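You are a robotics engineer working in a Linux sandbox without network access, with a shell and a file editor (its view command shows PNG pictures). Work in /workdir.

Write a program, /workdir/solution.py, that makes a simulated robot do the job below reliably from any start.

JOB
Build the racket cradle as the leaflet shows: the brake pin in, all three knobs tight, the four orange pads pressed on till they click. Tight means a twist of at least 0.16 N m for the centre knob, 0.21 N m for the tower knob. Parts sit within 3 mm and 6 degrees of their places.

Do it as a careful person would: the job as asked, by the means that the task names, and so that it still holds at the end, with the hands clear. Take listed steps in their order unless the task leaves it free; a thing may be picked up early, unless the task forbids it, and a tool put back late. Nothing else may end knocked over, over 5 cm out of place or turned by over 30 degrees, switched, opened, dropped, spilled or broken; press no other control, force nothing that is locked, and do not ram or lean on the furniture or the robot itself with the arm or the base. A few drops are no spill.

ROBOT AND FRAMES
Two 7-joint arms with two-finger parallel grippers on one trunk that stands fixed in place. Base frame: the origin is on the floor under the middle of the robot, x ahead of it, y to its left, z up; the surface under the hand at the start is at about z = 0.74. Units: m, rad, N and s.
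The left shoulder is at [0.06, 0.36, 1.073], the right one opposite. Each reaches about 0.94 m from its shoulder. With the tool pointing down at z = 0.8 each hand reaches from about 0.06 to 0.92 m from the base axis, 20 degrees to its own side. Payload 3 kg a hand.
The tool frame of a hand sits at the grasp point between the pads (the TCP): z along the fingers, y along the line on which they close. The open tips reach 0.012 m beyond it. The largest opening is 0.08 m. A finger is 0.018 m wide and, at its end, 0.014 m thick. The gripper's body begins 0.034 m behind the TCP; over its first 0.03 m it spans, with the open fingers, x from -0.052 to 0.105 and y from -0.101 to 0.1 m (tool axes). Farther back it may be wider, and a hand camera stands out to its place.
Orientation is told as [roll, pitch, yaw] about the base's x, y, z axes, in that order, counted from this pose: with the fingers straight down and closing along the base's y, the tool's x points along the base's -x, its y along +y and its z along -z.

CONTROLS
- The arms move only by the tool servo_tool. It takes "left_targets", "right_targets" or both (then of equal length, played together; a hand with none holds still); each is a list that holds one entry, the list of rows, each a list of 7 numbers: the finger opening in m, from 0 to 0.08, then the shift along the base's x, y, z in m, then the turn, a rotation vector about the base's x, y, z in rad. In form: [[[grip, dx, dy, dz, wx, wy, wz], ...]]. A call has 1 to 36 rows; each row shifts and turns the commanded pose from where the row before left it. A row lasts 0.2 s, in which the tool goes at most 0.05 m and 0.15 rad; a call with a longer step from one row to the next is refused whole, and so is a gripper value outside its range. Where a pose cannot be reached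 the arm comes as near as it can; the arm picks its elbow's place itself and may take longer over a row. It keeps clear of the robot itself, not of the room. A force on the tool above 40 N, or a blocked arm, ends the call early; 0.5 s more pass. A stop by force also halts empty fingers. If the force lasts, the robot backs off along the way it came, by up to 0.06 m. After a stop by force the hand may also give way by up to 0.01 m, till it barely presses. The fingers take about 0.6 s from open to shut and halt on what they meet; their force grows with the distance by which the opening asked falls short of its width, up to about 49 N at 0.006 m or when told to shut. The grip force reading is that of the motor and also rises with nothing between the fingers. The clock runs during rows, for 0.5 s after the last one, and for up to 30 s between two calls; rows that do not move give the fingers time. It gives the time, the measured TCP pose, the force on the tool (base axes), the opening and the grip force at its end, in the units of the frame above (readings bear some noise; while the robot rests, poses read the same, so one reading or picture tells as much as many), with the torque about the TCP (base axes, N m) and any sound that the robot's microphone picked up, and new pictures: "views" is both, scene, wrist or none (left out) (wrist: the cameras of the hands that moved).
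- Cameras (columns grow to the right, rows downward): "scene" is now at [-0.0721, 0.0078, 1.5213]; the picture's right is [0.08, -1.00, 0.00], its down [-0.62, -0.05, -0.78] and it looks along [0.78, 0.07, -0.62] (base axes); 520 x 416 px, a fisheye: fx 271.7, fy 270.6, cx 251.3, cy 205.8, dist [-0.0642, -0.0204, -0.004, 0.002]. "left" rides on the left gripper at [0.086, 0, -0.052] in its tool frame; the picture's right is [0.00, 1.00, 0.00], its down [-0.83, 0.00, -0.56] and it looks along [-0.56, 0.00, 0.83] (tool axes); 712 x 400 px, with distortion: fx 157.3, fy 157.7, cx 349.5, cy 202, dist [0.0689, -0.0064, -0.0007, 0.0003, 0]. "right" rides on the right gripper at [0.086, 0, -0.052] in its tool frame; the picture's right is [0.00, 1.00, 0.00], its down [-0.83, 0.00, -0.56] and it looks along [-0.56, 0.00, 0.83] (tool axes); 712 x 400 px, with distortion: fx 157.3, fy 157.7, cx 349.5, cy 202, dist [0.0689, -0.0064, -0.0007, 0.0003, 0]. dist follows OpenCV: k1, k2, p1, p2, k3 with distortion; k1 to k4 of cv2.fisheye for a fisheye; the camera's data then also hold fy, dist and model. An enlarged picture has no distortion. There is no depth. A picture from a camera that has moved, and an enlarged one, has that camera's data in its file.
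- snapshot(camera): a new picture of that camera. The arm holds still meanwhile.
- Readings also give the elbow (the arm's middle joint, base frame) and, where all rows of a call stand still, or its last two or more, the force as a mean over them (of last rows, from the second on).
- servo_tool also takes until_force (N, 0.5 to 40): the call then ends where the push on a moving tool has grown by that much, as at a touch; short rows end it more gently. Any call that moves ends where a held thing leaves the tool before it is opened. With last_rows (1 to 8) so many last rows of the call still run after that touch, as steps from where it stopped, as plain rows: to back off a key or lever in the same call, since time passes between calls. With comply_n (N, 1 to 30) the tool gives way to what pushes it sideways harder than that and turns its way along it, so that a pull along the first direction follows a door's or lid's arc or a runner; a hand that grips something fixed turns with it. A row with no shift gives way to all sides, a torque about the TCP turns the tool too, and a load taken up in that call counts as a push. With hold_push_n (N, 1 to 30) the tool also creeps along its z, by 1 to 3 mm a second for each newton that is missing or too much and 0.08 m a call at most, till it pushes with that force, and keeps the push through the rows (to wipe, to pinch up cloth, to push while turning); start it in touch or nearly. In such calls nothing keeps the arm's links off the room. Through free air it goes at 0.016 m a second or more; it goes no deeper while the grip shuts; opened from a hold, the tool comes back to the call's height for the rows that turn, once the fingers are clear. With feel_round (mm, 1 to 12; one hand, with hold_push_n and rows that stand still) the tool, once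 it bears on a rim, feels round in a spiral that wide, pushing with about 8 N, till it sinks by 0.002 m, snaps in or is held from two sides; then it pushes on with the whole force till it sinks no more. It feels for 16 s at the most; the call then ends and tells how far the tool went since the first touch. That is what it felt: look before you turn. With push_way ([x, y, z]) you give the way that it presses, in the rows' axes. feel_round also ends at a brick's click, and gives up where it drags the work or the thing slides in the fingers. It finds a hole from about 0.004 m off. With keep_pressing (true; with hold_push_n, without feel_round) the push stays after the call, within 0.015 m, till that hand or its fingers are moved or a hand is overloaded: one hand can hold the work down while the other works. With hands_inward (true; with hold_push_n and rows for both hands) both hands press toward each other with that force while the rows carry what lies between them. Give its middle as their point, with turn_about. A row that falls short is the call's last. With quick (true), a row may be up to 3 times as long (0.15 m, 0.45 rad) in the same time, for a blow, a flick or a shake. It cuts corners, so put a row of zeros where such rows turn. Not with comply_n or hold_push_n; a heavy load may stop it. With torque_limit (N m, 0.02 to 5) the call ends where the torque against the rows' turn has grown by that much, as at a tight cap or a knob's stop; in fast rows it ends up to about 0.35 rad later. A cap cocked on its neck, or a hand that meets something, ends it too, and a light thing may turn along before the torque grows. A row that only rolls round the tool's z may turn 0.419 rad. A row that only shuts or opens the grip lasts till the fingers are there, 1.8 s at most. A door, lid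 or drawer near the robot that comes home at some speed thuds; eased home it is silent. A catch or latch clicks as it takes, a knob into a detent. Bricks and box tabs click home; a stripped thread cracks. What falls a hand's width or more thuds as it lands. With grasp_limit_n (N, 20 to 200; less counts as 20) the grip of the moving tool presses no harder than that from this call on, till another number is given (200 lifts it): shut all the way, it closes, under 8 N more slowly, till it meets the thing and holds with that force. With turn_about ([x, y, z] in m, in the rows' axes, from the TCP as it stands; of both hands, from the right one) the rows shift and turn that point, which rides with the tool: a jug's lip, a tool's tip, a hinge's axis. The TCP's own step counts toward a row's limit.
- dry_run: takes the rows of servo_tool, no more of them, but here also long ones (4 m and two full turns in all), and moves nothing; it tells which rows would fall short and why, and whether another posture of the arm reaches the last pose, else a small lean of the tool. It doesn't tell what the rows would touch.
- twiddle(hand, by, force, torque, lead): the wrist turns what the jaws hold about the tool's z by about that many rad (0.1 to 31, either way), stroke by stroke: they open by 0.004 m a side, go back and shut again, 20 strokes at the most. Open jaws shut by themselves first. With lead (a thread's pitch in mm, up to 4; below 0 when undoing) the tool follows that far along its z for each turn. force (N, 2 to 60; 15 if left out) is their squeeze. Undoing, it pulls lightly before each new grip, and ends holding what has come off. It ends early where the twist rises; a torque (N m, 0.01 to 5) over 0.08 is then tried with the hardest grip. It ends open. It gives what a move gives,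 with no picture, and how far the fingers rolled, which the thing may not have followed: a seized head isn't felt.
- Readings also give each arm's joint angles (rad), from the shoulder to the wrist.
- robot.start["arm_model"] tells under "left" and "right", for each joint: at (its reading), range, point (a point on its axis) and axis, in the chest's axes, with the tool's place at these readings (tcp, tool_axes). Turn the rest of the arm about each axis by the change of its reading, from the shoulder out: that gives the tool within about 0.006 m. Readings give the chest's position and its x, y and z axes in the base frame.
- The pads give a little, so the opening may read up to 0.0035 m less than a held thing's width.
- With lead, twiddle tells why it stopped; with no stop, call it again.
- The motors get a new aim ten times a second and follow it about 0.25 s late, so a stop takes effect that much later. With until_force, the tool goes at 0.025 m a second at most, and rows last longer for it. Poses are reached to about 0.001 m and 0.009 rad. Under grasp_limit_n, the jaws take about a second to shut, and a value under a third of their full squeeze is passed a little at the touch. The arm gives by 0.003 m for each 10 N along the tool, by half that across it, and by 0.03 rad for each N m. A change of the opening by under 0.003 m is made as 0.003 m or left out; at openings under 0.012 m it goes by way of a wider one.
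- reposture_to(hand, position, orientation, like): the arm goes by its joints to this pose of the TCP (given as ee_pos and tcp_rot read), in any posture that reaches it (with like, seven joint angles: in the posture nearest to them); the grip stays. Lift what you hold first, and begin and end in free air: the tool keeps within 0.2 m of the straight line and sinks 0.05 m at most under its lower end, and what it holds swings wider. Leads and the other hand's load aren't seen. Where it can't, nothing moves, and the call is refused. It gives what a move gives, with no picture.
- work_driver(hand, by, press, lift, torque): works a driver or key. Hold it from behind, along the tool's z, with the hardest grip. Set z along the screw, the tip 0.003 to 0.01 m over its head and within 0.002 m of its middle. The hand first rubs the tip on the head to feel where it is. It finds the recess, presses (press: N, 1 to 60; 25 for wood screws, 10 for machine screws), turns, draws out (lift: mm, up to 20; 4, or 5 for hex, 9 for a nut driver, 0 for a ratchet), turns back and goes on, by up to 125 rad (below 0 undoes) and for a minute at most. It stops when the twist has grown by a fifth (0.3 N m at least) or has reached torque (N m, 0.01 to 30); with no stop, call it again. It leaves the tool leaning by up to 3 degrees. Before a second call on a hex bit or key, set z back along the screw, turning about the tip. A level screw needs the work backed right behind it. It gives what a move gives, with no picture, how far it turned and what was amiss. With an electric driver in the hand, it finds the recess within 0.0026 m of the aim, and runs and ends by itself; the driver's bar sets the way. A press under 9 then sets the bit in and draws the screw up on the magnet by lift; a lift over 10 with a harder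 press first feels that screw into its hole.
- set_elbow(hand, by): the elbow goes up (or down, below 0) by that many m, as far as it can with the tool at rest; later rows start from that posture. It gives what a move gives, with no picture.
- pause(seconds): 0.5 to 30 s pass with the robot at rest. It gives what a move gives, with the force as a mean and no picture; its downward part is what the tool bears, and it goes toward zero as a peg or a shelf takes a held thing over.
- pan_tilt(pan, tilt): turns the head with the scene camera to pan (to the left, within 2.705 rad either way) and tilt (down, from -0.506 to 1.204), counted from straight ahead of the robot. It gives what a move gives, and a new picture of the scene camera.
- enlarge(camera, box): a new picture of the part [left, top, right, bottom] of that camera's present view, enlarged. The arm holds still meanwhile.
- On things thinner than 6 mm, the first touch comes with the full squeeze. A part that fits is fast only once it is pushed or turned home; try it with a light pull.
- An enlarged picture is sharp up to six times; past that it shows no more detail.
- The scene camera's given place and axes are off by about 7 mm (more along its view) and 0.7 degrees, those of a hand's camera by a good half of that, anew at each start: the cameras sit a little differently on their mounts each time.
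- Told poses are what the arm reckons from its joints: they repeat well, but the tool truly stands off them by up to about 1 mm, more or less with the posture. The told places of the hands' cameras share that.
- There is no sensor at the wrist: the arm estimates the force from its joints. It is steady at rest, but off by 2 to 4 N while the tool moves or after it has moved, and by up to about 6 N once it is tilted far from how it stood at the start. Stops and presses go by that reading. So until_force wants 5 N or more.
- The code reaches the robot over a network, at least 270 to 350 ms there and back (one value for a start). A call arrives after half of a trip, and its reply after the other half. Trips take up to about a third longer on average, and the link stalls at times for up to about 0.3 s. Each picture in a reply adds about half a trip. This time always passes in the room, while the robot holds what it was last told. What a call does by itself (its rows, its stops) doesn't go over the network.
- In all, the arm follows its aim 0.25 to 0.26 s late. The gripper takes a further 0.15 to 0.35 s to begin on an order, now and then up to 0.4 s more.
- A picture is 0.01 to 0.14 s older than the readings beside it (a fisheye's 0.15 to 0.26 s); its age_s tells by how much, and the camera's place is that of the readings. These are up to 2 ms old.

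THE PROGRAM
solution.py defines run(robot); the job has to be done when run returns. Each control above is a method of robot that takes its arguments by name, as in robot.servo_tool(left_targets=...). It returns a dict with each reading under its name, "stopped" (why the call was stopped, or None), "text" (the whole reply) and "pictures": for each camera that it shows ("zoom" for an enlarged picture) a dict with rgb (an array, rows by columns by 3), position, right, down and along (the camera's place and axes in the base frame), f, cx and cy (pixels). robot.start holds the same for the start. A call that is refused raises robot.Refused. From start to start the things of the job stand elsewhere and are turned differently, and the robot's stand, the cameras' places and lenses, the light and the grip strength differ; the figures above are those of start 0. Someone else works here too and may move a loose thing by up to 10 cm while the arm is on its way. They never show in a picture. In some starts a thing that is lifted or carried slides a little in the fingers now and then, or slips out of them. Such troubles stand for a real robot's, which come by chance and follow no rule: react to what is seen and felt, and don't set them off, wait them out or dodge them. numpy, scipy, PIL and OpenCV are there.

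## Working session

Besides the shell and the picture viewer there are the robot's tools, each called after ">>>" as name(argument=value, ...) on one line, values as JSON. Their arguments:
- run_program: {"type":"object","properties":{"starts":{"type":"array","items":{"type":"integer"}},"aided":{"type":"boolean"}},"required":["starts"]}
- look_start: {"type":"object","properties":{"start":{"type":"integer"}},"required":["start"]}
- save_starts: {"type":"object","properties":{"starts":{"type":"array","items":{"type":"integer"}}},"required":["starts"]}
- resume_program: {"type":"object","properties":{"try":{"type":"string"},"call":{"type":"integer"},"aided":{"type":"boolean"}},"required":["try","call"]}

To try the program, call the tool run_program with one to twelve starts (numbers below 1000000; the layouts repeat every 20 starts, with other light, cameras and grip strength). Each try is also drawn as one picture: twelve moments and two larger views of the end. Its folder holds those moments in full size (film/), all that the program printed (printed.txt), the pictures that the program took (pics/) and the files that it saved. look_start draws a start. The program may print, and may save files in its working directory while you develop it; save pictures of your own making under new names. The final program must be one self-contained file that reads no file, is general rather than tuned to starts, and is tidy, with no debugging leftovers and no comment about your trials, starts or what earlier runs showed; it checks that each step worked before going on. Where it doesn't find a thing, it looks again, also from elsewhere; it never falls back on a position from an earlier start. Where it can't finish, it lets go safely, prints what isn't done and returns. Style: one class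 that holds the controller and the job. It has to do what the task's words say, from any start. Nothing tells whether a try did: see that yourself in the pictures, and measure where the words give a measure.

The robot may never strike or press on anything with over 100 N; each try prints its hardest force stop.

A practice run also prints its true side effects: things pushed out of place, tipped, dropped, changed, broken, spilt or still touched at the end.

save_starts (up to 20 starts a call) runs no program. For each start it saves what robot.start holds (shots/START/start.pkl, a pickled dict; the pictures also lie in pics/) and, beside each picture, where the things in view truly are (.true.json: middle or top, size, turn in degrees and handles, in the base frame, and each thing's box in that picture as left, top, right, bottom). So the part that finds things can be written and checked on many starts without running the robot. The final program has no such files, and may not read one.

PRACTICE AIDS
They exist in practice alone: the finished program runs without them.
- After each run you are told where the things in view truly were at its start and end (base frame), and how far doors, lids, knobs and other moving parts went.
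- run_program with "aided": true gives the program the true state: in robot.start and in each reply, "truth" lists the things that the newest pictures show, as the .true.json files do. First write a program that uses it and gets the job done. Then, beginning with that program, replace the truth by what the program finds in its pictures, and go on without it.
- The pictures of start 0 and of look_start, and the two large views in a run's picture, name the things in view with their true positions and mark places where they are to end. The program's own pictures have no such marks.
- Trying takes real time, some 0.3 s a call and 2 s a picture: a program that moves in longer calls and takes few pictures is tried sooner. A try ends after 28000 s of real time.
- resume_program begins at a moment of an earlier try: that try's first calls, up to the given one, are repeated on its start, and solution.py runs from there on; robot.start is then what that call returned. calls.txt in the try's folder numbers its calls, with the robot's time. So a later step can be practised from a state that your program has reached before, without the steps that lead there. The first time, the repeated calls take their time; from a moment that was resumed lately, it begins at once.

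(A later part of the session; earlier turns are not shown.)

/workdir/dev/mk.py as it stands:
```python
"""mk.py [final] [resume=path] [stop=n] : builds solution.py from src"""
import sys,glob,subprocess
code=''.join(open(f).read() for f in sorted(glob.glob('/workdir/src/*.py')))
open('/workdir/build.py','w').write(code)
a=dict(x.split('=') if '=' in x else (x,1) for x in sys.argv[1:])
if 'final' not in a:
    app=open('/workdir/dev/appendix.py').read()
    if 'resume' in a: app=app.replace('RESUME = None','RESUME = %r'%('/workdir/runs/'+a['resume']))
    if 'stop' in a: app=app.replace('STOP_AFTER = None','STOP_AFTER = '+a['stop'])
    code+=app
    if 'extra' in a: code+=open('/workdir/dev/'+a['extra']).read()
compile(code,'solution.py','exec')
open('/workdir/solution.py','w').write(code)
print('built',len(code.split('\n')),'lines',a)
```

```bash
cd /workdir; grep -B6 -A3 "40 N\|above 40\|force on the tool" runs/031_start26/log.txt runs/034_start61/log.txt | cut -c1-260 | sed 's/^runs.//' | head -60
```

```text
031_start26/log.txt-#13 t18 servo_t l 8  (449.7 150.2 1020.5 | yaw -0.1 slant 0.3) w79.9 F[2, 0, 0] Tz-0.07 q3 0.19 ey346  
031_start26/log.txt-#15 t21 pause r 0 {'seconds': 1.0} (555.2 -99.8 1102.6 | yaw -0.0 slant 0.0) w79.9 F[0, 0, 1] Tz-0.25 q3 0.07 ey-320  
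031_start26/log.txt-#17 t24 servo_t l 9  (450.2 150.3 1020.1 | yaw -68.8 slant 0.1) w79.9 F[1, -1, 0] Tz0.09 q3 0.06 ey355  
031_start26/log.txt-#19 t26 pause r 0 {'seconds': 1.0} (555.2 -99.7 1102.6 | yaw -0.0 slant 0.0) w79.9 F[-1, 0, 2] Tz-0.26 q3 0.07 ey-320  
031_start26/log.txt-#21 t31 servo_t l 16  (650.0 150.2 1020.2 | yaw 57.5 slant 17.1) w79.9 F[1, 0, 0] Tz0.14 q3 0.07 ey300  
031_start26/log.txt-#23 t33 pause r 0 {'seconds': 1.0} (555.2 -99.7 1102.6 | yaw -0.0 slant 0.0) w79.9 F[0, 0, 1] Tz-0.12 q3 0.07 ey-320  
031_start26/log.txt:#25 t35 servo_t l 8  (549.4 74.8 1019.0 | yaw 28.1 slant 8.5) w79.9 F[1, 1, 1] Tz0.07 q3 0.20 ey305 stopped in row 6 (right hand): the force on the tool passed its limit at 40 N (the readings are from after the stop) (hand on the other
031_start26/log.txt-> recover
031_start26/log.txt-> park left
031_start26/log.txt-  #26 reposture_to REFUSED it found no way there; nothing moved
--
034_start61/log.txt-      > grip bar(577.5 126.2 789.0 | yaw 149.5 lean 0.1) s0.80 plan[left c0.45 take(577.5 126.2 803.2 | yaw -30.5 slant 0.1) w45 o59 early0.0 seat(577.5 126.2 789.0 | yaw 129.7 lean 0.1)]
034_start61/log.txt-        #130 t246 servo_t l 3  (577.7 125.8 858.0 | yaw -30.4 slant 0.1) w59.0 F[0, 0, 2] Tz0.07 q3 0.17 ey297  
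034_start61/log.txt-        #132 picture 32 attempt/assemble/turn_bar/turn_bar/drag/grip
034_start61/log.txt-        #133 t250 servo_t l 9 {'until_force': 7.0} (577.9 126.6 813.0 | yaw -30.5 slant 0.2) w59.0 F[0, 1, 3] Tz0.17 q3 0.14 ey289  
034_start61/log.txt-        #134 t252 servo_t l 4 {'until_force': 7.0} (577.0 126.4 802.8 | yaw -30.5 slant 0.2) w59.0 F[0, -1, 4] Tz0.12 q3 0.14 ey287  
034_start61/log.txt-        #135 t254 servo_t l 1 {'grasp_limit_n': 200} (577.0 126.5 802.9 | yaw -30.5 slant 0.2) w45.0 F[0, -1, 3] Tz0.10 q3 0.14 ey288  
034_start61/log.txt:      #136 t259 servo_t l 18 {'until_force': 30} (577.0 127.0 801.5 | yaw -50.3 slant 0.1) w45.0 F[0, 0, 1] Tz0.13 q3 0.21 ey297 stopped in row 18 (left hand): the force on the tool passed its limit at 40 N (the readings are from after
034_start61/log.txt-      #137 t261 servo_t l 1  (576.8 126.6 802.3 | yaw -50.3 slant 0.2) w59.0 F[0, 0, 2] Tz0.15 q3 0.21 ey297  
034_start61/log.txt-      #138 t262 servo_t l 4  (575.9 126.7 846.4 | yaw -50.3 slant 0.1) w59.0 F[0, 0, 2] Tz-0.01 q3 0.24 ey305  
034_start61/log.txt-    > find_cradle left
```

```bash
cd /workdir; for s in 138 140 141; do echo == $s; python - <<E
import re
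L=[l.split() for l in open('runs/046_start$s/calls.txt')]
out=[];pt=0
for l in L:
    t=float(l[1]);d=t-pt;pt=t
    if t>1500 and l[3]!='twiddle':
        if l[3]=='enlarge': out.append('E%s'%l[0])
        elif d>6.5: out.append('[%s:%.0fs]'%(l[0],d))
    elif l[3]=='twiddle' and t>1500: out=[]
print(' '.join(out))
E
done
```

```text
== 138
E807 E810 E813 E818 E821 E824 E829 E834 E837 E846 E853 E856 E860 E863 E866 E871 E876 E879 E888 E896 E899 E903 E906 E909 E914 E919 E922 E931 E939 E942 E946 E949 E952 E957 E962 E965 E974 E982 E989 E992 E1004
== 140
E727 E730 E733 E737 E740 E743 E748 E753 E756 E765 E773 E776 E780 E783 E786 E791 E796 E799 E808 E816 E819 E823 E826 E830 E835 E840 E843 E852 E859 E862 E867 E870 E875 E880 E885 E888 E897 E905 E912 E919 E926 E929 E941
== 141
E715 E718 E721 E726 E729 E732 E737 E742 E745 E754 E762 E765 E769 E772 E775 E780 E785 E788 E797 E805 E808 E812 E815 E818 E823 E828 E831 E840 E848 E851 E855 E858 E861 E864 E867 E872 E877 E880 E889 E896 [897:8s] E899 E911
```

```bash
cd /workdir; export OMP_NUM_THREADS=1 OPENBLAS_NUM_THREADS=1; python dev/mk.py; grep -n "STOP_AFTER =" solution.py
```

```text
built 2558 lines {}
2381:STOP_AFTER = None
```

>>> run_program(starts=[138,140,146,147,148,150,151,152,153,154,155,173], aided=true)

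```text
start 138: the program ran to its end; ended at 2170 s after 911 calls; force stops 1, the hardest at 40 N; side effects: none; picture: runs/047_start138/film.png
truly, at the start (base frame, m): cradle base middle [0.568, 0.168, 0.78], turned 19.0 degrees; thrust ring middle [0.752, -0.205, 0.752], turned 90.0 degrees; turntable bar middle [0.772, 0.118, 0.79], turned 85.0 degrees; brake pin middle [0.55, -0.229, 0.757], turned 103.0 degrees; tower block middle [0.692, -0.204, 0.773], turned -98.0 degrees; shoulder arm middle [0.749, 0.46, 0.776], turned 0.0 degrees; head support middle [0.536, 0.512, 0.775], turned -90.0 degrees; tower block middle [0.67, -0.308, 0.773], turned -21.0 degrees; shoulder arm middle [0.634, 0.459, 0.776], turned 0.0 degrees; head support middle [0.547, 0.39, 0.775], turned 102.0 degrees; centre knob middle [0.752, -0.14, 0.757], turned 90.0 degrees; tower knob middle [0.605, -0.155, 0.757], turned 90.0 degrees; shoulder pad middle [0.598, -0.101, 0.761], turned 176.0 degrees; shoulder pad middle [0.532, -0.273, 0.761], turned -148.0 degrees; tower knob middle [0.606, -0.264, 0.757], turned -171.0 degrees; shoulder pad middle [0.629, -0.208, 0.761], turned 158.0 degrees
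truly, at the end (base frame, m): cradle base middle [0.568, 0.168, 0.78], turned 19.0 degrees; thrust ring middle [0.568, 0.168, 0.784], turned 150.0 degrees; turntable bar middle [0.568, 0.169, 0.839], turned 19.0 degrees; brake pin middle [0.62, 0.187, 0.792], turned -172.0 degrees; tower block middle [0.428, 0.12, 0.826], turned -160.0 degrees; shoulder arm middle [0.691, 0.212, 0.879], turned 19.0 degrees; head support middle [0.437, 0.123, 0.888], turned -162.0 degrees; tower block middle [0.709, 0.218, 0.826], turned -160.0 degrees; shoulder arm middle [0.447, 0.126, 0.879], turned -161.0 degrees; head support middle [0.701, 0.215, 0.888], turned 16.0 degrees; centre knob middle [0.568, 0.168, 0.81], turned 70.0 degrees; tower knob middle [0.72, 0.221, 0.882], turned 105.0 degrees; shoulder pad middle [0.686, 0.117, 0.905], turned -173.0 degrees; shoulder pad middle [0.509, 0.055, 0.906], turned -135.0 degrees; tower knob middle [0.417, 0.116, 0.882], turned -158.0 degrees; shoulder pad middle [0.451, 0.221, 0.906], turned -171.0 degrees
The cradle is built.
calls 911 clock 2170 cpu 110 MB 188

start 140: the program ran to its end; ended at 2283 s after 961 calls; force stops 1, the hardest at 42 N; side effects: none; picture: runs/047_start140/film.png
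truly, at the start (base frame, m): cradle base middle [0.436, 0.152, 0.78], turned 160.0 degrees; thrust ring middle [0.53, -0.251, 0.752], turned -79.0 degrees; turntable bar middle [0.664, 0.099, 0.79], turned -96.0 degrees; brake pin middle [0.364, -0.248, 0.757], turned -17.0 degrees; tower block middle [0.382, -0.336, 0.773], turned 118.0 degrees; shoulder arm middle [0.57, 0.423, 0.776], turned 2.0 degrees; head support middle [0.353, 0.478, 0.775], turned 69.0 degrees; tower block middle [0.468, -0.322, 0.773], turned 57.0 degrees; shoulder arm middle [0.455, 0.419, 0.776], turned 2.0 degrees; head support middle [0.36, 0.365, 0.775], turned -88.0 degrees; centre knob middle [0.602, -0.19, 0.757], turned 90.0 degrees; tower knob middle [0.455, -0.205, 0.757], turned 90.0 degrees; shoulder pad middle [0.482, -0.12, 0.752], turned -9.0 degrees; shoulder pad middle [0.531, -0.182, 0.761], turned -109.0 degrees; tower knob middle [0.357, -0.187, 0.757], turned 65.0 degrees; shoulder pad middle [0.538, -0.33, 0.761], turned 127.0 degrees
truly, at the end (base frame, m): cradle base middle [0.436, 0.152, 0.78], turned 160.0 degrees; thrust ring middle [0.435, 0.152, 0.784], turned -64.0 degrees; turntable bar middle [0.435, 0.152, 0.839], turned -20.0 degrees; brake pin middle [0.383, 0.17, 0.792], turned 133.0 degrees; tower block middle [0.576, 0.102, 0.826], turned 160.0 degrees; shoulder arm middle [0.314, 0.195, 0.879], turned 161.0 degrees; head support middle [0.567, 0.104, 0.888], turned -20.0 degrees; tower block middle [0.295, 0.201, 0.826], turned -21.0 degrees; shoulder arm middle [0.557, 0.108, 0.879], turned -19.0 degrees; head support middle [0.304, 0.198, 0.888], turned 158.0 degrees; centre knob middle [0.436, 0.152, 0.81], turned 95.0 degrees; tower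 knob middle [0.285, 0.206, 0.882], turned 79.0 degrees; shoulder pad middle [0.553, 0.202, 0.906], turned 92.0 degrees; shoulder pad middle [0.376, 0.267, 0.905], turned -87.0 degrees; tower knob middle [0.586, 0.098, 0.882], turned 50.0 degrees; shoulder pad middle [0.495, 0.036, 0.906], turned 164.0 degrees
The cradle is built.
calls 961 clock 2283 cpu 111 MB 192

start 146: the program ran to its end; ended at 2133 s after 889 calls; force stops 0; side effects: none; picture: runs/047_start146/film.png
truly, at the start (base frame, m): cradle base middle [0.481, 0.207, 0.78], turned -108.0 degrees; thrust ring middle [0.581, -0.29, 0.752], turned -56.0 degrees; turntable bar middle [0.69, 0.131, 0.79], turned 78.0 degrees; brake pin middle [0.422, -0.144, 0.757], turned -78.0 degrees; tower block middle [0.581, -0.144, 0.773], turned 73.0 degrees; shoulder arm middle [0.646, 0.478, 0.776], turned -2.0 degrees; head support middle [0.375, 0.582, 0.767], turned 67.0 degrees; tower block middle [0.576, -0.212, 0.773], turned -16.0 degrees; shoulder arm middle [0.531, 0.482, 0.776], turned -2.0 degrees; head support middle [0.437, 0.498, 0.775], turned 54.0 degrees; centre knob middle [0.641, -0.143, 0.757], turned 88.0 degrees; tower knob middle [0.509, -0.198, 0.757], turned 34.0 degrees; shoulder pad middle [0.515, -0.101, 0.761], turned -146.0 degrees; shoulder pad middle [0.448, -0.192, 0.761], turned 174.0 degrees; tower knob middle [0.491, -0.254, 0.757], turned 88.0 degrees; shoulder pad middle [0.408, -0.211, 0.761], turned 0.0 degrees
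truly, at the end (base frame, m): cradle base middle [0.479, 0.207, 0.78], turned -109.0 degrees; thrust ring middle [0.48, 0.207, 0.784], turned -59.0 degrees; turntable bar middle [0.479, 0.207, 0.839], turned 71.0 degrees; brake pin middle [0.462, 0.154, 0.792], turned -101.0 degrees; tower block middle [0.527, 0.348, 0.826], turned 70.0 degrees; shoulder arm middle [0.437, 0.084, 0.879], turned -109.0 degrees; head support middle [0.525, 0.338, 0.888], turned 74.0 degrees; tower block middle [0.43, 0.066, 0.826], turned 71.0 degrees; shoulder arm middle [0.521, 0.328, 0.879], turned 72.0 degrees; head support middle [0.434, 0.074, 0.888], turned -111.0 degrees; centre knob middle [0.479, 0.207, 0.81], turned 97.0 degrees; tower knob middle [0.532, 0.358, 0.882], turned 64.0 degrees; shoulder pad middle [0.594, 0.267, 0.906], turned -123.0 degrees; shoulder pad middle [0.427, 0.323, 0.905], turned -168.0 degrees; tower knob middle [0.427, 0.055, 0.882], turned 68.0 degrees; shoulder pad middle [0.365, 0.146, 0.906], turned 18.0 degrees
The cradle is built.
calls 889 clock 2133 cpu 104 MB 191

start 147: the program ran to its end; ended at 2353 s after 984 calls; force stops 0; side effects: none; picture: runs/047_start147/film.png
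truly, at the start (base frame, m): cradle base middle [0.565, 0.022, 0.78], turned -68.0 degrees; thrust ring middle [0.752, -0.255, 0.752], turned 90.0 degrees; turntable bar middle [0.768, 0.093, 0.79], turned 70.0 degrees; brake pin middle [0.55, -0.198, 0.757], turned -2.0 degrees; tower block middle [0.669, -0.247, 0.773], turned 162.0 degrees; shoulder arm middle [0.722, 0.432, 0.776], turned -4.0 degrees; head support middle [0.514, 0.499, 0.775], turned -94.0 degrees; tower block middle [0.704, -0.348, 0.773], turned 174.0 degrees; shoulder arm middle [0.607, 0.44, 0.776], turned -4.0 degrees; head support middle [0.507, 0.395, 0.775], turned -94.0 degrees; centre knob middle [0.752, -0.19, 0.757], turned 90.0 degrees; tower knob middle [0.77, -0.349, 0.757], turned 99.0 degrees; shoulder pad middle [0.462, -0.12, 0.752], turned 37.0 degrees; shoulder pad middle [0.512, -0.197, 0.761], turned -9.0 degrees; tower knob middle [0.596, -0.266, 0.757], turned -17.0 degrees; shoulder pad middle [0.511, -0.307, 0.761], turned -62.0 degrees
truly, at the end (base frame, m): cradle base middle [0.565, 0.021, 0.78], turned -68.0 degrees; thrust ring middle [0.564, 0.021, 0.784], turned 104.0 degrees; turntable bar middle [0.564, 0.021, 0.839], turned 111.0 degrees; brake pin middle [0.585, -0.029, 0.792], turned 123.0 degrees; tower block middle [0.62, -0.118, 0.826], turned 109.0 degrees; shoulder arm middle [0.612, -0.1, 0.879], turned -68.0 degrees; head support middle [0.513, 0.15, 0.888], turned 108.0 degrees; tower block middle [0.51, 0.159, 0.826], turned -68.0 degrees; shoulder arm middle [0.517, 0.141, 0.879], turned 111.0 degrees; head support middle [0.616, -0.11, 0.888], turned -69.0 degrees; centre knob middle [0.565, 0.021, 0.81], turned -8.0 degrees; tower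 knob middle [0.622, -0.129, 0.882], turned 102.0 degrees; shoulder pad middle [0.68, -0.035, 0.905], turned -108.0 degrees; shoulder pad middle [0.517, -0.101, 0.905], turned -8.0 degrees; tower knob middle [0.506, 0.17, 0.882], turned 18.0 degrees; shoulder pad middle [0.612, 0.14, 0.905], turned -29.0 degrees
Setback: the block slipped out of the fingers.
The cradle is built.
calls 984 clock 2353 cpu 114 MB 190

start 148: the program ran to its end; ended at 2235 s after 978 calls; force stops 0; side effects: none; picture: runs/047_start148/film.png
truly, at the start (base frame, m): cradle base middle [0.462, 0.007, 0.78], turned 15.0 degrees; thrust ring middle [0.588, -0.252, 0.752], turned 0.0 degrees; turntable bar middle [0.634, 0.058, 0.79], turned -86.0 degrees; brake pin middle [0.465, -0.354, 0.757], turned 164.0 degrees; tower block middle [0.516, -0.232, 0.773], turned 126.0 degrees; shoulder arm middle [0.582, 0.452, 0.776], turned -2.0 degrees; head support middle [0.389, 0.525, 0.775], turned -99.0 degrees; tower block middle [0.53, -0.309, 0.773], turned -90.0 degrees; shoulder arm middle [0.467, 0.457, 0.776], turned -2.0 degrees; head support middle [0.368, 0.41, 0.775], turned -92.0 degrees; centre knob middle [0.602, -0.19, 0.757], turned 90.0 degrees; tower knob middle [0.435, -0.197, 0.757], turned 172.0 degrees; shoulder pad middle [0.503, -0.153, 0.761], turned 38.0 degrees; shoulder pad middle [0.485, -0.305, 0.761], turned -121.0 degrees; tower knob middle [0.582, -0.356, 0.757], turned -120.0 degrees; shoulder pad middle [0.383, -0.281, 0.761], turned 90.0 degrees
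truly, at the end (base frame, m): cradle base middle [0.461, 0.007, 0.78], turned 15.0 degrees; thrust ring middle [0.462, 0.007, 0.784], turned 0.0 degrees; turntable bar middle [0.462, 0.008, 0.839], turned -165.0 degrees; brake pin middle [0.514, 0.021, 0.793], turned 33.0 degrees; tower block middle [0.605, 0.046, 0.826], turned -166.0 degrees; shoulder arm middle [0.336, -0.026, 0.879], turned -165.0 degrees; head support middle [0.596, 0.044, 0.888], turned 14.0 degrees; tower block middle [0.318, -0.031, 0.826], turned -165.0 degrees; shoulder arm middle [0.587, 0.041, 0.879], turned 15.0 degrees; head support middle [0.327, -0.029, 0.888], turned -169.0 degrees; centre knob middle [0.461, 0.007, 0.81], turned -21.0 degrees; tower knob middle [0.616, 0.049, 0.882], turned 152.0 degrees; shoulder pad middle [0.576, -0.053, 0.905], turned 44.0 degrees; shoulder pad middle [0.53, 0.117, 0.905], turned -94.0 degrees; tower knob middle [0.307, -0.033, 0.882], turned -108.0 degrees; shoulder pad middle [0.392, -0.102, 0.905], turned 90.0 degrees
Setback: the block slipped out of the fingers.
Setback: the support slipped out of the fingers.
The cradle is built.
calls 978 clock 2235 cpu 122 MB 190

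start 150: the program ran to its end; ended at 1921 s after 902 calls; force stops 0; side effects: none; picture: runs/047_start150/film.png
truly, at the start (base frame, m): cradle base middle [0.431, 0.084, 0.78], turned -117.0 degrees; thrust ring middle [0.592, -0.223, 0.752], turned -90.0 degrees; turntable bar middle [0.627, 0.117, 0.79], turned -78.0 degrees; brake pin middle [0.541, -0.282, 0.756], turned -16.0 degrees; tower block middle [0.475, -0.144, 0.773], turned -91.0 degrees; shoulder arm middle [0.586, 0.488, 0.776], turned 7.0 degrees; head support middle [0.369, 0.515, 0.775], turned -83.0 degrees; tower block middle [0.517, -0.211, 0.773], turned 4.0 degrees; shoulder arm middle [0.472, 0.474, 0.776], turned 7.0 degrees; head support middle [0.387, 0.365, 0.775], turned -9.0 degrees; centre knob middle [0.602, -0.14, 0.757], turned 90.0 degrees; tower knob middle [0.38, -0.17, 0.757], turned -113.0 degrees; shoulder pad middle [0.483, -0.086, 0.753], turned -24.0 degrees; shoulder pad middle [0.438, -0.211, 0.761], turned 91.0 degrees; tower knob middle [0.455, -0.255, 0.757], turned 90.0 degrees; shoulder pad middle [0.498, -0.299, 0.761], turned -87.0 degrees
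truly, at the end (base frame, m): cradle base middle [0.433, 0.085, 0.78], turned -115.0 degrees; thrust ring middle [0.433, 0.085, 0.785], turned -6.0 degrees; turntable bar middle [0.433, 0.086, 0.839], turned -112.0 degrees; brake pin middle [0.41, 0.034, 0.793], turned -15.0 degrees; tower block middle [0.376, -0.052, 0.829], turned -113.0 degrees; shoulder arm middle [0.476, 0.208, 0.896], turned 62.0 degrees; head support middle [0.369, 0.515, 0.775], turned -83.0 degrees; tower block middle [0.489, 0.224, 0.823], turned 65.0 degrees; shoulder arm middle [0.483, 0.203, 0.877], turned 71.0 degrees; head support middle [0.387, 0.365, 0.775], turned -9.0 degrees; centre knob middle [0.433, 0.085, 0.81], turned 110.0 degrees; tower knob middle [0.38, -0.17, 0.757], turned -113.0 degrees; shoulder pad middle [0.483, -0.086, 0.753], turned -24.0 degrees; shoulder pad middle [0.438, -0.211, 0.761], turned 91.0 degrees; tower knob middle [0.455, -0.255, 0.757], turned 90.0 degrees; shoulder pad middle [0.498, -0.299, 0.761], turned -87.0 degrees
Setback: the arm slipped out of the fingers.
Setback: the arm has slid too far in the fingers.
Setback: the arm has moved.
Setback: the fingers met something on their way to the arm.
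Setback: the fingers met something on their way to the arm.
Setback: the fingers met something on their way to the arm.
Setback: the arm is not on its seat.
Broke off: no arm is to be seen on the table.
Not done: arm, arm, support, support, tower knob, tower knob, pad, pad, pad, pad.
calls 902 clock 1920 cpu 206 MB 193

start 151: the program ran to its end; ended at 1211 s after 593 calls; force stops 0; side effects: none; picture: runs/047_start151/film.png
truly, at the start (base frame, m): cradle base middle [0.597, 0.182, 0.78], turned -44.0 degrees; thrust ring middle [0.752, -0.205, 0.752], turned 90.0 degrees; turntable bar middle [0.81, 0.109, 0.79], turned -80.0 degrees; brake pin middle [0.69, -0.256, 0.757], turned -63.0 degrees; tower block middle [0.68, -0.149, 0.773], turned -90.0 degrees; shoulder arm middle [0.727, 0.478, 0.776], turned 8.0 degrees; head support middle [0.491, 0.611, 0.752], turned -171.0 degrees; tower block middle [0.547, -0.282, 0.773], turned -171.0 degrees; shoulder arm middle [0.613, 0.462, 0.776], turned 8.0 degrees; head support middle [0.524, 0.398, 0.775], turned -82.0 degrees; centre knob middle [0.732, -0.144, 0.757], turned -85.0 degrees; tower knob middle [0.623, -0.14, 0.757], turned -179.0 degrees; shoulder pad middle [0.473, -0.238, 0.753], turned 70.0 degrees; shoulder pad middle [0.58, -0.21, 0.761], turned -29.0 degrees; tower knob middle [0.631, -0.235, 0.757], turned 176.0 degrees; shoulder pad middle [0.609, -0.299, 0.761], turned -159.0 degrees
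truly, at the end (base frame, m): cradle base middle [0.597, 0.182, 0.78], turned -44.0 degrees; thrust ring middle [0.596, 0.182, 0.784], turned 121.0 degrees; turntable bar middle [0.597, 0.182, 0.839], turned -44.0 degrees; brake pin middle [0.637, 0.143, 0.792], turned 91.0 degrees; tower block middle [0.68, -0.149, 0.773], turned -90.0 degrees; shoulder arm middle [0.727, 0.478, 0.776], turned 8.0 degrees; head support middle [0.491, 0.611, 0.752], turned -171.0 degrees; tower block middle [0.547, -0.282, 0.773], turned -171.0 degrees; shoulder arm middle [0.613, 0.462, 0.776], turned 8.0 degrees; head support middle [0.524, 0.398, 0.775], turned -82.0 degrees; centre knob middle [0.732, -0.144, 0.757], turned -85.0 degrees; tower knob middle [0.623, -0.14, 0.757], turned -179.0 degrees; shoulder pad middle [0.473, -0.238, 0.753], turned 70.0 degrees; shoulder pad middle [0.58, -0.21, 0.761], turned -29.0 degrees; tower knob middle [0.631, -0.235, 0.757], turned 176.0 degrees; shoulder pad middle [0.609, -0.299, 0.761], turned -159.0 degrees
Setback: the pin slipped out of the fingers.
Setback: the pin is stuck above its seat.
Broke off: no pin is to be seen on the table.
Not done: pin, centre knob, block, block, arm, arm, support, support, tower knob, tower knob, pad, pad, pad, pad.
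calls 593 clock 1211 cpu 103 MB 189

start 152: the program ran to its end; ended at 2387 s after 992 calls; force stops 0; side effects: none; picture: runs/047_start152/film.png
truly, at the start (base frame, m): cradle base middle [0.623, 0.07, 0.78], turned 26.0 degrees; thrust ring middle [0.752, -0.205, 0.752], turned 90.0 degrees; turntable bar middle [0.811, 0.107, 0.79], turned -80.0 degrees; brake pin middle [0.706, -0.203, 0.757], turned -168.0 degrees; tower block middle [0.68, -0.149, 0.773], turned -90.0 degrees; shoulder arm middle [0.732, 0.49, 0.776], turned -4.0 degrees; head support middle [0.514, 0.567, 0.775], turned 67.0 degrees; tower block middle [0.66, -0.291, 0.773], turned -119.0 degrees; shoulder arm middle [0.617, 0.499, 0.776], turned -4.0 degrees; head support middle [0.517, 0.417, 0.775], turned -109.0 degrees; centre knob middle [0.741, -0.137, 0.757], turned 76.0 degrees; tower knob middle [0.595, -0.14, 0.757], turned -151.0 degrees; shoulder pad middle [0.685, -0.086, 0.753], turned 145.0 degrees; shoulder pad middle [0.591, -0.3, 0.761], turned 104.0 degrees; tower knob middle [0.592, -0.247, 0.757], turned -167.0 degrees; shoulder pad middle [0.533, -0.231, 0.761], turned 90.0 degrees
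truly, at the end (base frame, m): cradle base middle [0.623, 0.07, 0.78], turned 26.0 degrees; thrust ring middle [0.623, 0.071, 0.784], turned 89.0 degrees; turntable bar middle [0.623, 0.071, 0.839], turned 27.0 degrees; brake pin middle [0.671, 0.095, 0.792], turned -146.0 degrees; tower block middle [0.755, 0.138, 0.826], turned -154.0 degrees; shoulder arm middle [0.738, 0.128, 0.879], turned 28.0 degrees; head support middle [0.747, 0.133, 0.888], turned 27.0 degrees; tower block middle [0.489, 0.004, 0.826], turned -154.0 degrees; shoulder arm middle [0.507, 0.013, 0.879], turned -153.0 degrees; head support middle [0.498, 0.008, 0.888], turned -154.0 degrees; centre knob middle [0.623, 0.07, 0.81], turned 89.0 degrees; tower knob middle [0.48, -0.001, 0.882], turned -158.0 degrees; shoulder pad middle [0.666, 0.189, 0.906], turned 176.0 degrees; shoulder pad middle [0.749, 0.034, 0.906], turned 114.0 degrees; tower knob middle [0.766, 0.142, 0.882], turned -151.0 degrees; shoulder pad middle [0.498, 0.107, 0.905], turned 111.0 degrees
The cradle is built.
calls 992 clock 2387 cpu 124 MB 191

start 153: the program ran to its end; ended at 2941 s after 1229 calls; force stops 0; side effects: rc pad1 on the floor; picture: runs/047_start153/film.png
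truly, at the start (base frame, m): cradle base middle [0.707, 0.061, 0.78], turned -108.0 degrees; thrust ring middle [0.852, -0.205, 0.752], turned 90.0 degrees; turntable bar middle [0.899, 0.112, 0.79], turned -93.0 degrees; brake pin middle [0.706, -0.202, 0.757], turned 25.0 degrees; tower block middle [0.778, -0.228, 0.773], turned -159.0 degrees; shoulder arm middle [0.873, 0.441, 0.776], turned -6.0 degrees; head support middle [0.667, 0.516, 0.775], turned -96.0 degrees; tower block middle [0.775, -0.288, 0.773], turned -168.0 degrees; shoulder arm middle [0.758, 0.453, 0.776], turned -6.0 degrees; head support middle [0.657, 0.411, 0.775], turned -96.0 degrees; centre knob middle [0.852, -0.14, 0.757], turned 90.0 degrees; tower knob middle [0.695, -0.13, 0.757], turned -137.0 degrees; shoulder pad middle [0.603, -0.191, 0.761], turned -5.0 degrees; shoulder pad middle [0.658, -0.195, 0.761], turned -121.0 degrees; tower knob middle [0.705, -0.255, 0.757], turned 90.0 degrees; shoulder pad middle [0.617, -0.257, 0.761], turned 10.0 degrees
truly, at the end (base frame, m): cradle base middle [0.707, 0.061, 0.78], turned -108.0 degrees; thrust ring middle [0.707, 0.061, 0.784], turned 168.0 degrees; turntable bar middle [0.708, 0.061, 0.839], turned -110.0 degrees; brake pin middle [0.689, 0.009, 0.793], turned 67.0 degrees; tower block middle [0.759, 0.2, 0.826], turned 69.0 degrees; shoulder arm middle [0.663, -0.06, 0.879], turned -111.0 degrees; head support middle [0.755, 0.192, 0.888], turned 67.0 degrees; tower block middle [0.656, -0.078, 0.826], turned -111.0 degrees; shoulder arm middle [0.752, 0.183, 0.879], turned 70.0 degrees; head support middle [0.66, -0.069, 0.888], turned -111.0 degrees; centre knob middle [0.707, 0.061, 0.81], turned 60.0 degrees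; tower knob middle [0.763, 0.211, 0.882], turned 97.0 degrees; shoulder pad middle [0.822, 0.119, 0.905], turned 47.0 degrees; shoulder pad middle [0.364, -0.261, 0.012], turned -44.0 degrees; tower knob middle [0.652, -0.089, 0.882], turned 80.0 degrees; shoulder pad middle [0.657, 0.18, 0.905], turned 24.0 degrees
Setback: the fingers missed the tower knob.
Setback: the arm slipped out of the fingers.
Setback: the pad slipped out of the fingers.
Broke off: no pad is to be seen on the table.
Not done: pad.
calls 1229 clock 2941 cpu 170 MB 193

start 154: the program ran to its end; ended at 2279 s after 905 calls; force stops 0; side effects: none; picture: runs/047_start154/film.png
truly, at the start (base frame, m): cradle base middle [0.614, 0.221, 0.78], turned -28.0 degrees; thrust ring middle [0.802, -0.155, 0.752], turned 90.0 degrees; turntable bar middle [0.838, 0.155, 0.79], turned -84.0 degrees; brake pin middle [0.784, -0.239, 0.757], turned 75.0 degrees; tower block middle [0.73, -0.099, 0.773], turned -90.0 degrees; shoulder arm middle [0.792, 0.579, 0.776], turned -7.0 degrees; head support middle [0.583, 0.567, 0.775], turned -92.0 degrees; tower block middle [0.73, -0.209, 0.773], turned -90.0 degrees; shoulder arm middle [0.678, 0.511, 0.776], turned -2.0 degrees; head support middle [0.58, 0.481, 0.775], turned -49.0 degrees; centre knob middle [0.802, -0.09, 0.757], turned 90.0 degrees; tower knob middle [0.74, -0.157, 0.757], turned -3.0 degrees; shoulder pad middle [0.606, -0.072, 0.761], turned -118.0 degrees; shoulder pad middle [0.659, -0.254, 0.761], turned 117.0 degrees; tower knob middle [0.655, -0.205, 0.757], turned 90.0 degrees; shoulder pad middle [0.668, -0.128, 0.761], turned 64.0 degrees
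truly, at the end (base frame, m): cradle base middle [0.613, 0.222, 0.78], turned -28.0 degrees; thrust ring middle [0.614, 0.222, 0.784], turned 105.0 degrees; turntable bar middle [0.614, 0.222, 0.839], turned -29.0 degrees; brake pin middle [0.662, 0.195, 0.793], turned 136.0 degrees; tower block middle [0.745, 0.151, 0.826], turned -29.0 degrees; shoulder arm middle [0.727, 0.16, 0.879], turned -28.0 degrees; head support middle [0.491, 0.289, 0.888], turned 148.0 degrees; tower block middle [0.484, 0.294, 0.826], turned -28.0 degrees; shoulder arm middle [0.501, 0.284, 0.879], turned 151.0 degrees; head support middle [0.736, 0.155, 0.888], turned -30.0 degrees; centre knob middle [0.613, 0.222, 0.81], turned -7.0 degrees; tower knob middle [0.474, 0.299, 0.882], turned -17.0 degrees; shoulder pad middle [0.574, 0.345, 0.905], turned -106.0 degrees; shoulder pad middle [0.737, 0.254, 0.905], turned 147.0 degrees; tower knob middle [0.755, 0.145, 0.882], turned 87.0 degrees; shoulder pad middle [0.49, 0.19, 0.905], turned 84.0 degrees
The cradle is built.
calls 905 clock 2279 cpu 105 MB 191

start 155: the program ran to its end; ended at 2167 s after 902 calls; force stops 0; side effects: none; picture: runs/047_start155/film.png
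truly, at the start (base frame, m): cradle base middle [0.525, 0.22, 0.78], turned -98.0 degrees; thrust ring middle [0.702, -0.155, 0.752], turned 90.0 degrees; turntable bar middle [0.722, 0.175, 0.79], turned -108.0 degrees; brake pin middle [0.498, -0.189, 0.757], turned -50.0 degrees; tower block middle [0.63, -0.099, 0.773], turned -90.0 degrees; shoulder arm middle [0.686, 0.545, 0.776], turned 0.0 degrees; head support middle [0.457, 0.573, 0.775], turned 98.0 degrees; tower block middle [0.613, -0.166, 0.773], turned -77.0 degrees; shoulder arm middle [0.571, 0.545, 0.776], turned 0.0 degrees; head support middle [0.462, 0.485, 0.775], turned -87.0 degrees; centre knob middle [0.702, -0.09, 0.757], turned 90.0 degrees; tower knob middle [0.464, -0.136, 0.757], turned -59.0 degrees; shoulder pad middle [0.555, -0.051, 0.761], turned 143.0 degrees; shoulder pad middle [0.643, -0.258, 0.761], turned 37.0 degrees; tower knob middle [0.543, -0.194, 0.757], turned -95.0 degrees; shoulder pad middle [0.594, -0.282, 0.752], turned 177.0 degrees
truly, at the end (base frame, m): cradle base middle [0.525, 0.22, 0.78], turned -98.0 degrees; thrust ring middle [0.525, 0.22, 0.784], turned 169.0 degrees; turntable bar middle [0.525, 0.221, 0.839], turned -99.0 degrees; brake pin middle [0.517, 0.166, 0.792], turned 95.0 degrees; tower block middle [0.547, 0.368, 0.826], turned -99.0 degrees; shoulder arm middle [0.506, 0.093, 0.879], turned -98.0 degrees; head support middle [0.546, 0.359, 0.888], turned 79.0 degrees; tower block middle [0.503, 0.074, 0.826], turned -100.0 degrees; shoulder arm middle [0.544, 0.348, 0.879], turned 81.0 degrees; head support middle [0.505, 0.083, 0.888], turned -97.0 degrees; centre knob middle [0.525, 0.22, 0.81], turned 101.0 degrees; tower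 knob middle [0.502, 0.062, 0.882], turned -120.0 degrees; shoulder pad middle [0.626, 0.301, 0.905], turned -176.0 degrees; shoulder pad middle [0.424, 0.14, 0.906], turned 67.0 degrees; tower knob middle [0.549, 0.379, 0.882], turned -117.0 degrees; shoulder pad middle [0.598, 0.115, 0.906], turned -33.0 degrees
The cradle is built.
calls 902 clock 2167 cpu 104 MB 192

start 173: the program ran to its end; ended at 2462 s after 1006 calls; force stops 0; side effects: none; picture: runs/047_start173/film.png
truly, at the start (base frame, m): cradle base middle [0.707, 0.061, 0.78], turned -108.0 degrees; thrust ring middle [0.852, -0.205, 0.752], turned 90.0 degrees; turntable bar middle [0.899, 0.112, 0.79], turned -93.0 degrees; brake pin middle [0.706, -0.202, 0.757], turned 25.0 degrees; tower block middle [0.778, -0.228, 0.773], turned -159.0 degrees; shoulder arm middle [0.873, 0.441, 0.776], turned -6.0 degrees; head support middle [0.667, 0.516, 0.775], turned -96.0 degrees; tower block middle [0.775, -0.288, 0.773], turned -168.0 degrees; shoulder arm middle [0.758, 0.453, 0.776], turned -6.0 degrees; head support middle [0.657, 0.411, 0.775], turned -96.0 degrees; centre knob middle [0.852, -0.14, 0.757], turned 90.0 degrees; tower knob middle [0.695, -0.13, 0.757], turned -137.0 degrees; shoulder pad middle [0.603, -0.191, 0.761], turned -5.0 degrees; shoulder pad middle [0.658, -0.195, 0.761], turned -121.0 degrees; tower knob middle [0.705, -0.255, 0.757], turned 90.0 degrees; shoulder pad middle [0.617, -0.257, 0.761], turned 10.0 degrees
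truly, at the end (base frame, m): cradle base middle [0.707, 0.061, 0.78], turned -108.0 degrees; thrust ring middle [0.707, 0.061, 0.784], turned 54.0 degrees; turntable bar middle [0.708, 0.062, 0.839], turned -108.0 degrees; brake pin middle [0.691, 0.009, 0.792], turned 98.0 degrees; tower block middle [0.754, 0.203, 0.826], turned 75.0 degrees; shoulder arm middle [0.669, -0.062, 0.879], turned -108.0 degrees; head support middle [0.75, 0.194, 0.888], turned 72.0 degrees; tower block middle [0.663, -0.08, 0.826], turned -109.0 degrees; shoulder arm middle [0.747, 0.184, 0.879], turned 72.0 degrees; head support middle [0.666, -0.072, 0.888], turned -111.0 degrees; centre knob middle [0.707, 0.061, 0.81], turned 91.0 degrees; tower knob middle [0.757, 0.214, 0.882], turned 140.0 degrees; shoulder pad middle [0.82, 0.124, 0.905], turned 57.0 degrees; shoulder pad middle [0.763, -0.056, 0.905], turned -139.0 degrees; tower knob middle [0.659, -0.091, 0.882], turned 78.0 degrees; shoulder pad middle [0.653, 0.179, 0.906], turned 40.0 degrees
Setback: the arm slipped out of the fingers.
The cradle is built.
calls 1006 clock 2462 cpu 133 MB 193
```

```bash
cd /workdir; cp dev/final_v046.py solution.py
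grep -h -B5 "passed its limit" runs/047_start138/log.txt runs/047_start140/log.txt | cut -c1-330; cat dev/lg.py | head -30
```

```text
    #311 t737 servo_t r 2  (430.2 119.1 951.9 | yaw 19.7 slant 0.5) w31.9 F[2, -1, 0] Tz0.12 q3 0.04 ey-224  
    #312 t738 servo_t r 3 {'until_force': 7.0} (430.4 119.5 944.8 | yaw 19.7 slant 0.3) w31.9 F[0, -1, -2] Tz0.07 q3 0.04 ey-222  
    #313 t746 servo_t r 36 {'until_force': 7.0} (429.9 119.0 872.7 | yaw 19.7 slant 0.5) w31.9 F[0, 0, -2] Tz0.11 q3 0.01 ey-195  
    #314 t749 servo_t r 9 {'until_force': 7.0} (429.0 118.9 855.5 | yaw 19.7 slant 0.3) w31.9 F[-1, -1, 1] Tz0.17 q3 0.01 ey-188  
    > let_go right 35
      #315 t750 servo_t r 1  (430.4 119.2 855.2 | yaw 19.7 slant 0.3) w45.9 F[1, 0, -1] Tz-0.02 q3 0.01 ey-188 stopped in row 1 (right hand): the force on the tool passed its limit at 40 N (the readings are from after the stop) 
--
    > press [556.6, 196.0, 919.1] 0 39
      > from_above [556.6, 196.0, 933.1] 0
      < from_above [left, (556.6 196.0 933.1 | yaw -15.0 slant 0.0)] 
      #932 t2232 servo_t l 2  (555.8 195.8 944.6 | yaw -14.8 slant 0.3) w0.0 F[1, 1, 1] Tz-0.03 q3 0.03 ey325  
      #933 t2234 servo_t l 3 {'until_force': 7.0} (557.2 196.0 934.5 | yaw -15.4 slant 0.4) w0.0 F[0, 0, 1] Tz0.08 q3 0.03 ey323  
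      #934 t2240 servo_t l 34 {'until_force': 39} (562.6 195.6 929.2 | yaw -15.0 slant 0.6) w0.1 F[0, -1, 6] Tz0.10 q3 0.03 ey322 stopped in row 26 (left hand): the force on the tool passed its limit at 42 N (the readings are from after the stop) 
"""lg.py RUN [from step] [to step] [v]: condensed log"""
import sys,re
L=open('/workdir/runs/%s/log.txt'%sys.argv[1]).read().split('\n')
a=int(sys.argv[2]) if len(sys.argv)>2 else -1; b=int(sys.argv[3]) if len(sys.argv)>3 else 99; v='v' in sys.argv[4:]
step=-1
for l in L:
    s=l.strip()
    m=re.match(r'=== STEP (\d+)',s)
    if m: step=int(m.group(1))
    if not a<=step<=b or s.startswith(('end ','found ')): continue
    if s.startswith('>') and not s.startswith(('> put_down','> stopover','> press','> tighten','> recover','> find_cradle','> overlook')): continue
    if s.startswith(('< overlook','< fetch','< mount','< from_above','< take','< let_go','< inspect pin(')) and not v: continue
    if s.startswith('#'):
        if 'picture' in s:
            if v: print(s)
            continue
        plain=re.match(r'#\d+ t\d+ (repostu|servo_t) \w \d+  \(',s)
        if plain and not v and re.search(r'ey-?\d+ *$',s): continue
        s=re.sub(r' q3 \S+ ey\S+','',s).replace("'until_force'","uf").replace('servo_t ','')
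    s=s.replace(' | ','|').replace('yaw ','y').replace('slant ','s').replace('lean ','l')
    print(s[:330])
```

```bash
cd /workdir; grep -n "slipped\|stuck\|left the tool\|> mount\|> secure\|< height_over\|> press\|> insert\|< insert\|> take \|> put_down\|> drag\|!!" runs/047_start151/log.txt | cut -c1-250 | head -70
```

```text
91:> mount ring base(596.7 182.6 740.0 | yaw -44.0 lean 0.0) s0.70 (0.0 0.0 40.0 | yaw 0.0 lean 0.0)
110:    > take ring(752.0 -204.9 748.0 | yaw -0.2 lean 0.0) s0.82 plan[right c0.95 take(752.0 -204.9 761.2 | yaw -30.2 slant 0.0) w46 o60 early0.0 seat(596.8 182.4 780.0 | yaw 31.0 lean 0.0)]
124:  > insert right base(596.8 182.4 740.0 | yaw -44.0 lean 0.0) s0.70 (-0.0 -0.0 40.0 | yaw 75.0 lean 0.0)
144:  < insert ring(596.4 182.2 780.0 | yaw 30.9 lean 0.1) s0.82 
145:  > secure ring(596.4 182.2 780.0 | yaw 30.9 lean 0.1) s0.82 (0.0 0.0 40.0 | yaw 0.0 lean 0.0)
153:    < height_over 0.39 ring(595.9 182.3 780.4 | yaw 31.6 lean 0.0) s0.82 
156:> mount bar base(596.7 182.3 740.0 | yaw -44.1 lean 0.0) s0.70 (0.0 0.0 49.0 | yaw 0.0 lean 0.0)
175:    > take bar(810.0 109.7 740.9 | yaw 99.8 lean 0.3) s0.83 plan[left c1.96 take(814.2 85.0 754.8 | yaw -80.2 slant 11.5) w45 o59 early0.0 seat(597.1 182.0 789.0 | yaw 135.7 lean 0.0)]
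188:  > insert left base(597.1 182.0 740.0 | yaw -44.3 lean 0.0) s0.70 (0.0 0.0 49.0 | yaw 180.0 lean 0.0)
208:  < insert bar(596.5 182.9 789.6 | yaw 135.6 lean 0.2) s0.83 
209:  > secure bar(596.5 182.9 789.6 | yaw 135.6 lean 0.2) s0.83 (0.0 0.0 49.0 | yaw 0.0 lean 0.0)
217:    < height_over 0.33 bar(596.6 182.1 789.3 | yaw 135.7 lean 0.0) s0.83 
220:> mount pin base(596.3 182.7 740.0 | yaw -44.1 lean 0.0) s0.70 (55.0 0.0 22.0 | yaw 0.0 lean 0.0)
248:    > take pin(716.8 -245.5 759.9 | yaw -63.0 lean 93.0) s0.61 plan[right c2.90 take(673.1 -267.4 764.3 | yaw 26.6 slant 22.9) w18 o32 early4.4 seat(636.7 144.8 762.0 | yaw 106.0 lean 0.0)]
262:  > insert right base(597.2 183.0 740.0 | yaw -44.0 lean 0.0) s0.70 (55.0 -0.0 22.0 | yaw 150.0 lean 0.0)
264:      #144 t267 servo_t r 3  (672.6 -267.6 823.0 | yaw 26.6 slant 22.5) w0.0 F[0, -1, 0] Tz0.02 q3 0.32 ey-385 stopped in row 3 (right hand): the held thing left the tool 
266:      ! RuntimeError the pin slipped out of the fingers
267:    ! RuntimeError the pin slipped out of the fingers
268:  ! RuntimeError the pin slipped out of the fingers
270:> mount pin base(597.2 183.0 740.0 | yaw -44.0 lean 0.0) s0.70 (55.0 0.0 22.0 | yaw 0.0 lean 0.0)
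297:    > take pin(720.2 -243.3 755.0 | yaw -62.3 lean 87.1) s0.57 plan[right c2.82 take(673.4 -268.0 764.2 | yaw 27.8 slant 22.9) w18 o32 early2.4 seat(636.6 143.7 762.0 | yaw 105.8 lean 0.0)]
311:  > insert right base(597.2 182.0 740.0 | yaw -44.2 lean 0.0) s0.70 (55.0 0.0 22.0 | yaw 150.0 lean 0.0)
332:  < insert pin(635.5 143.5 773.5 | yaw 106.0 lean 0.5) s0.57 
333:  > secure pin(635.5 143.5 773.5 | yaw 106.0 lean 0.5) s0.57 (55.0 0.0 22.0 | yaw 0.0 lean 0.0)
351:    < height_over 23.97 pin(638.8 143.6 786.0 | yaw 84.4 lean 1.6) s0.57 
352:    > press [636.7, 143.6, 842.9] 0 12
369:    < height_over 23.59 pin(641.1 145.6 785.6 | yaw 112.4 lean 3.0) s0.57 
370:    > press [638.8, 145.8, 842.6] 0 17
387:    < height_over 23.98 pin(638.5 142.8 786.0 | yaw 99.5 lean 1.3) s0.57 
388:    > press [636.6, 143.2, 843.0] 0 22
405:    < height_over 23.35 pin(640.7 145.2 785.4 | yaw 111.1 lean 3.0) s0.57 
406:    > press [638.8, 145.2, 842.3] 0 27
427:    < height_over 28.69 pin(632.9 139.1 790.7 | yaw 100.9 lean 0.7) s0.57 cpu 1.3
428:    > press [632.6, 141.0, 847.7] 0 32
445:    < height_over 24.52 pin(638.1 143.6 786.5 | yaw 92.4 lean 1.5) s0.57 
446:    ! RuntimeError the pin is stuck above its seat
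447:  ! RuntimeError the pin is stuck above its seat
449:> mount pin base(597.0 182.1 740.0 | yaw -44.2 lean 0.0) s0.70 (55.0 0.0 22.0 | yaw 0.0 lean 0.0)
460:    > drag bar(597.5 181.4 789.3 | yaw 137.9 lean 0.5) s0.83 plan[left c0.64 take(597.4 181.5 802.6 | yaw -42.1 slant 0.5) w45 o59 early0.0 seat(597.5 181.4 789.3 | yaw 135.8 lean 0.5)]
```

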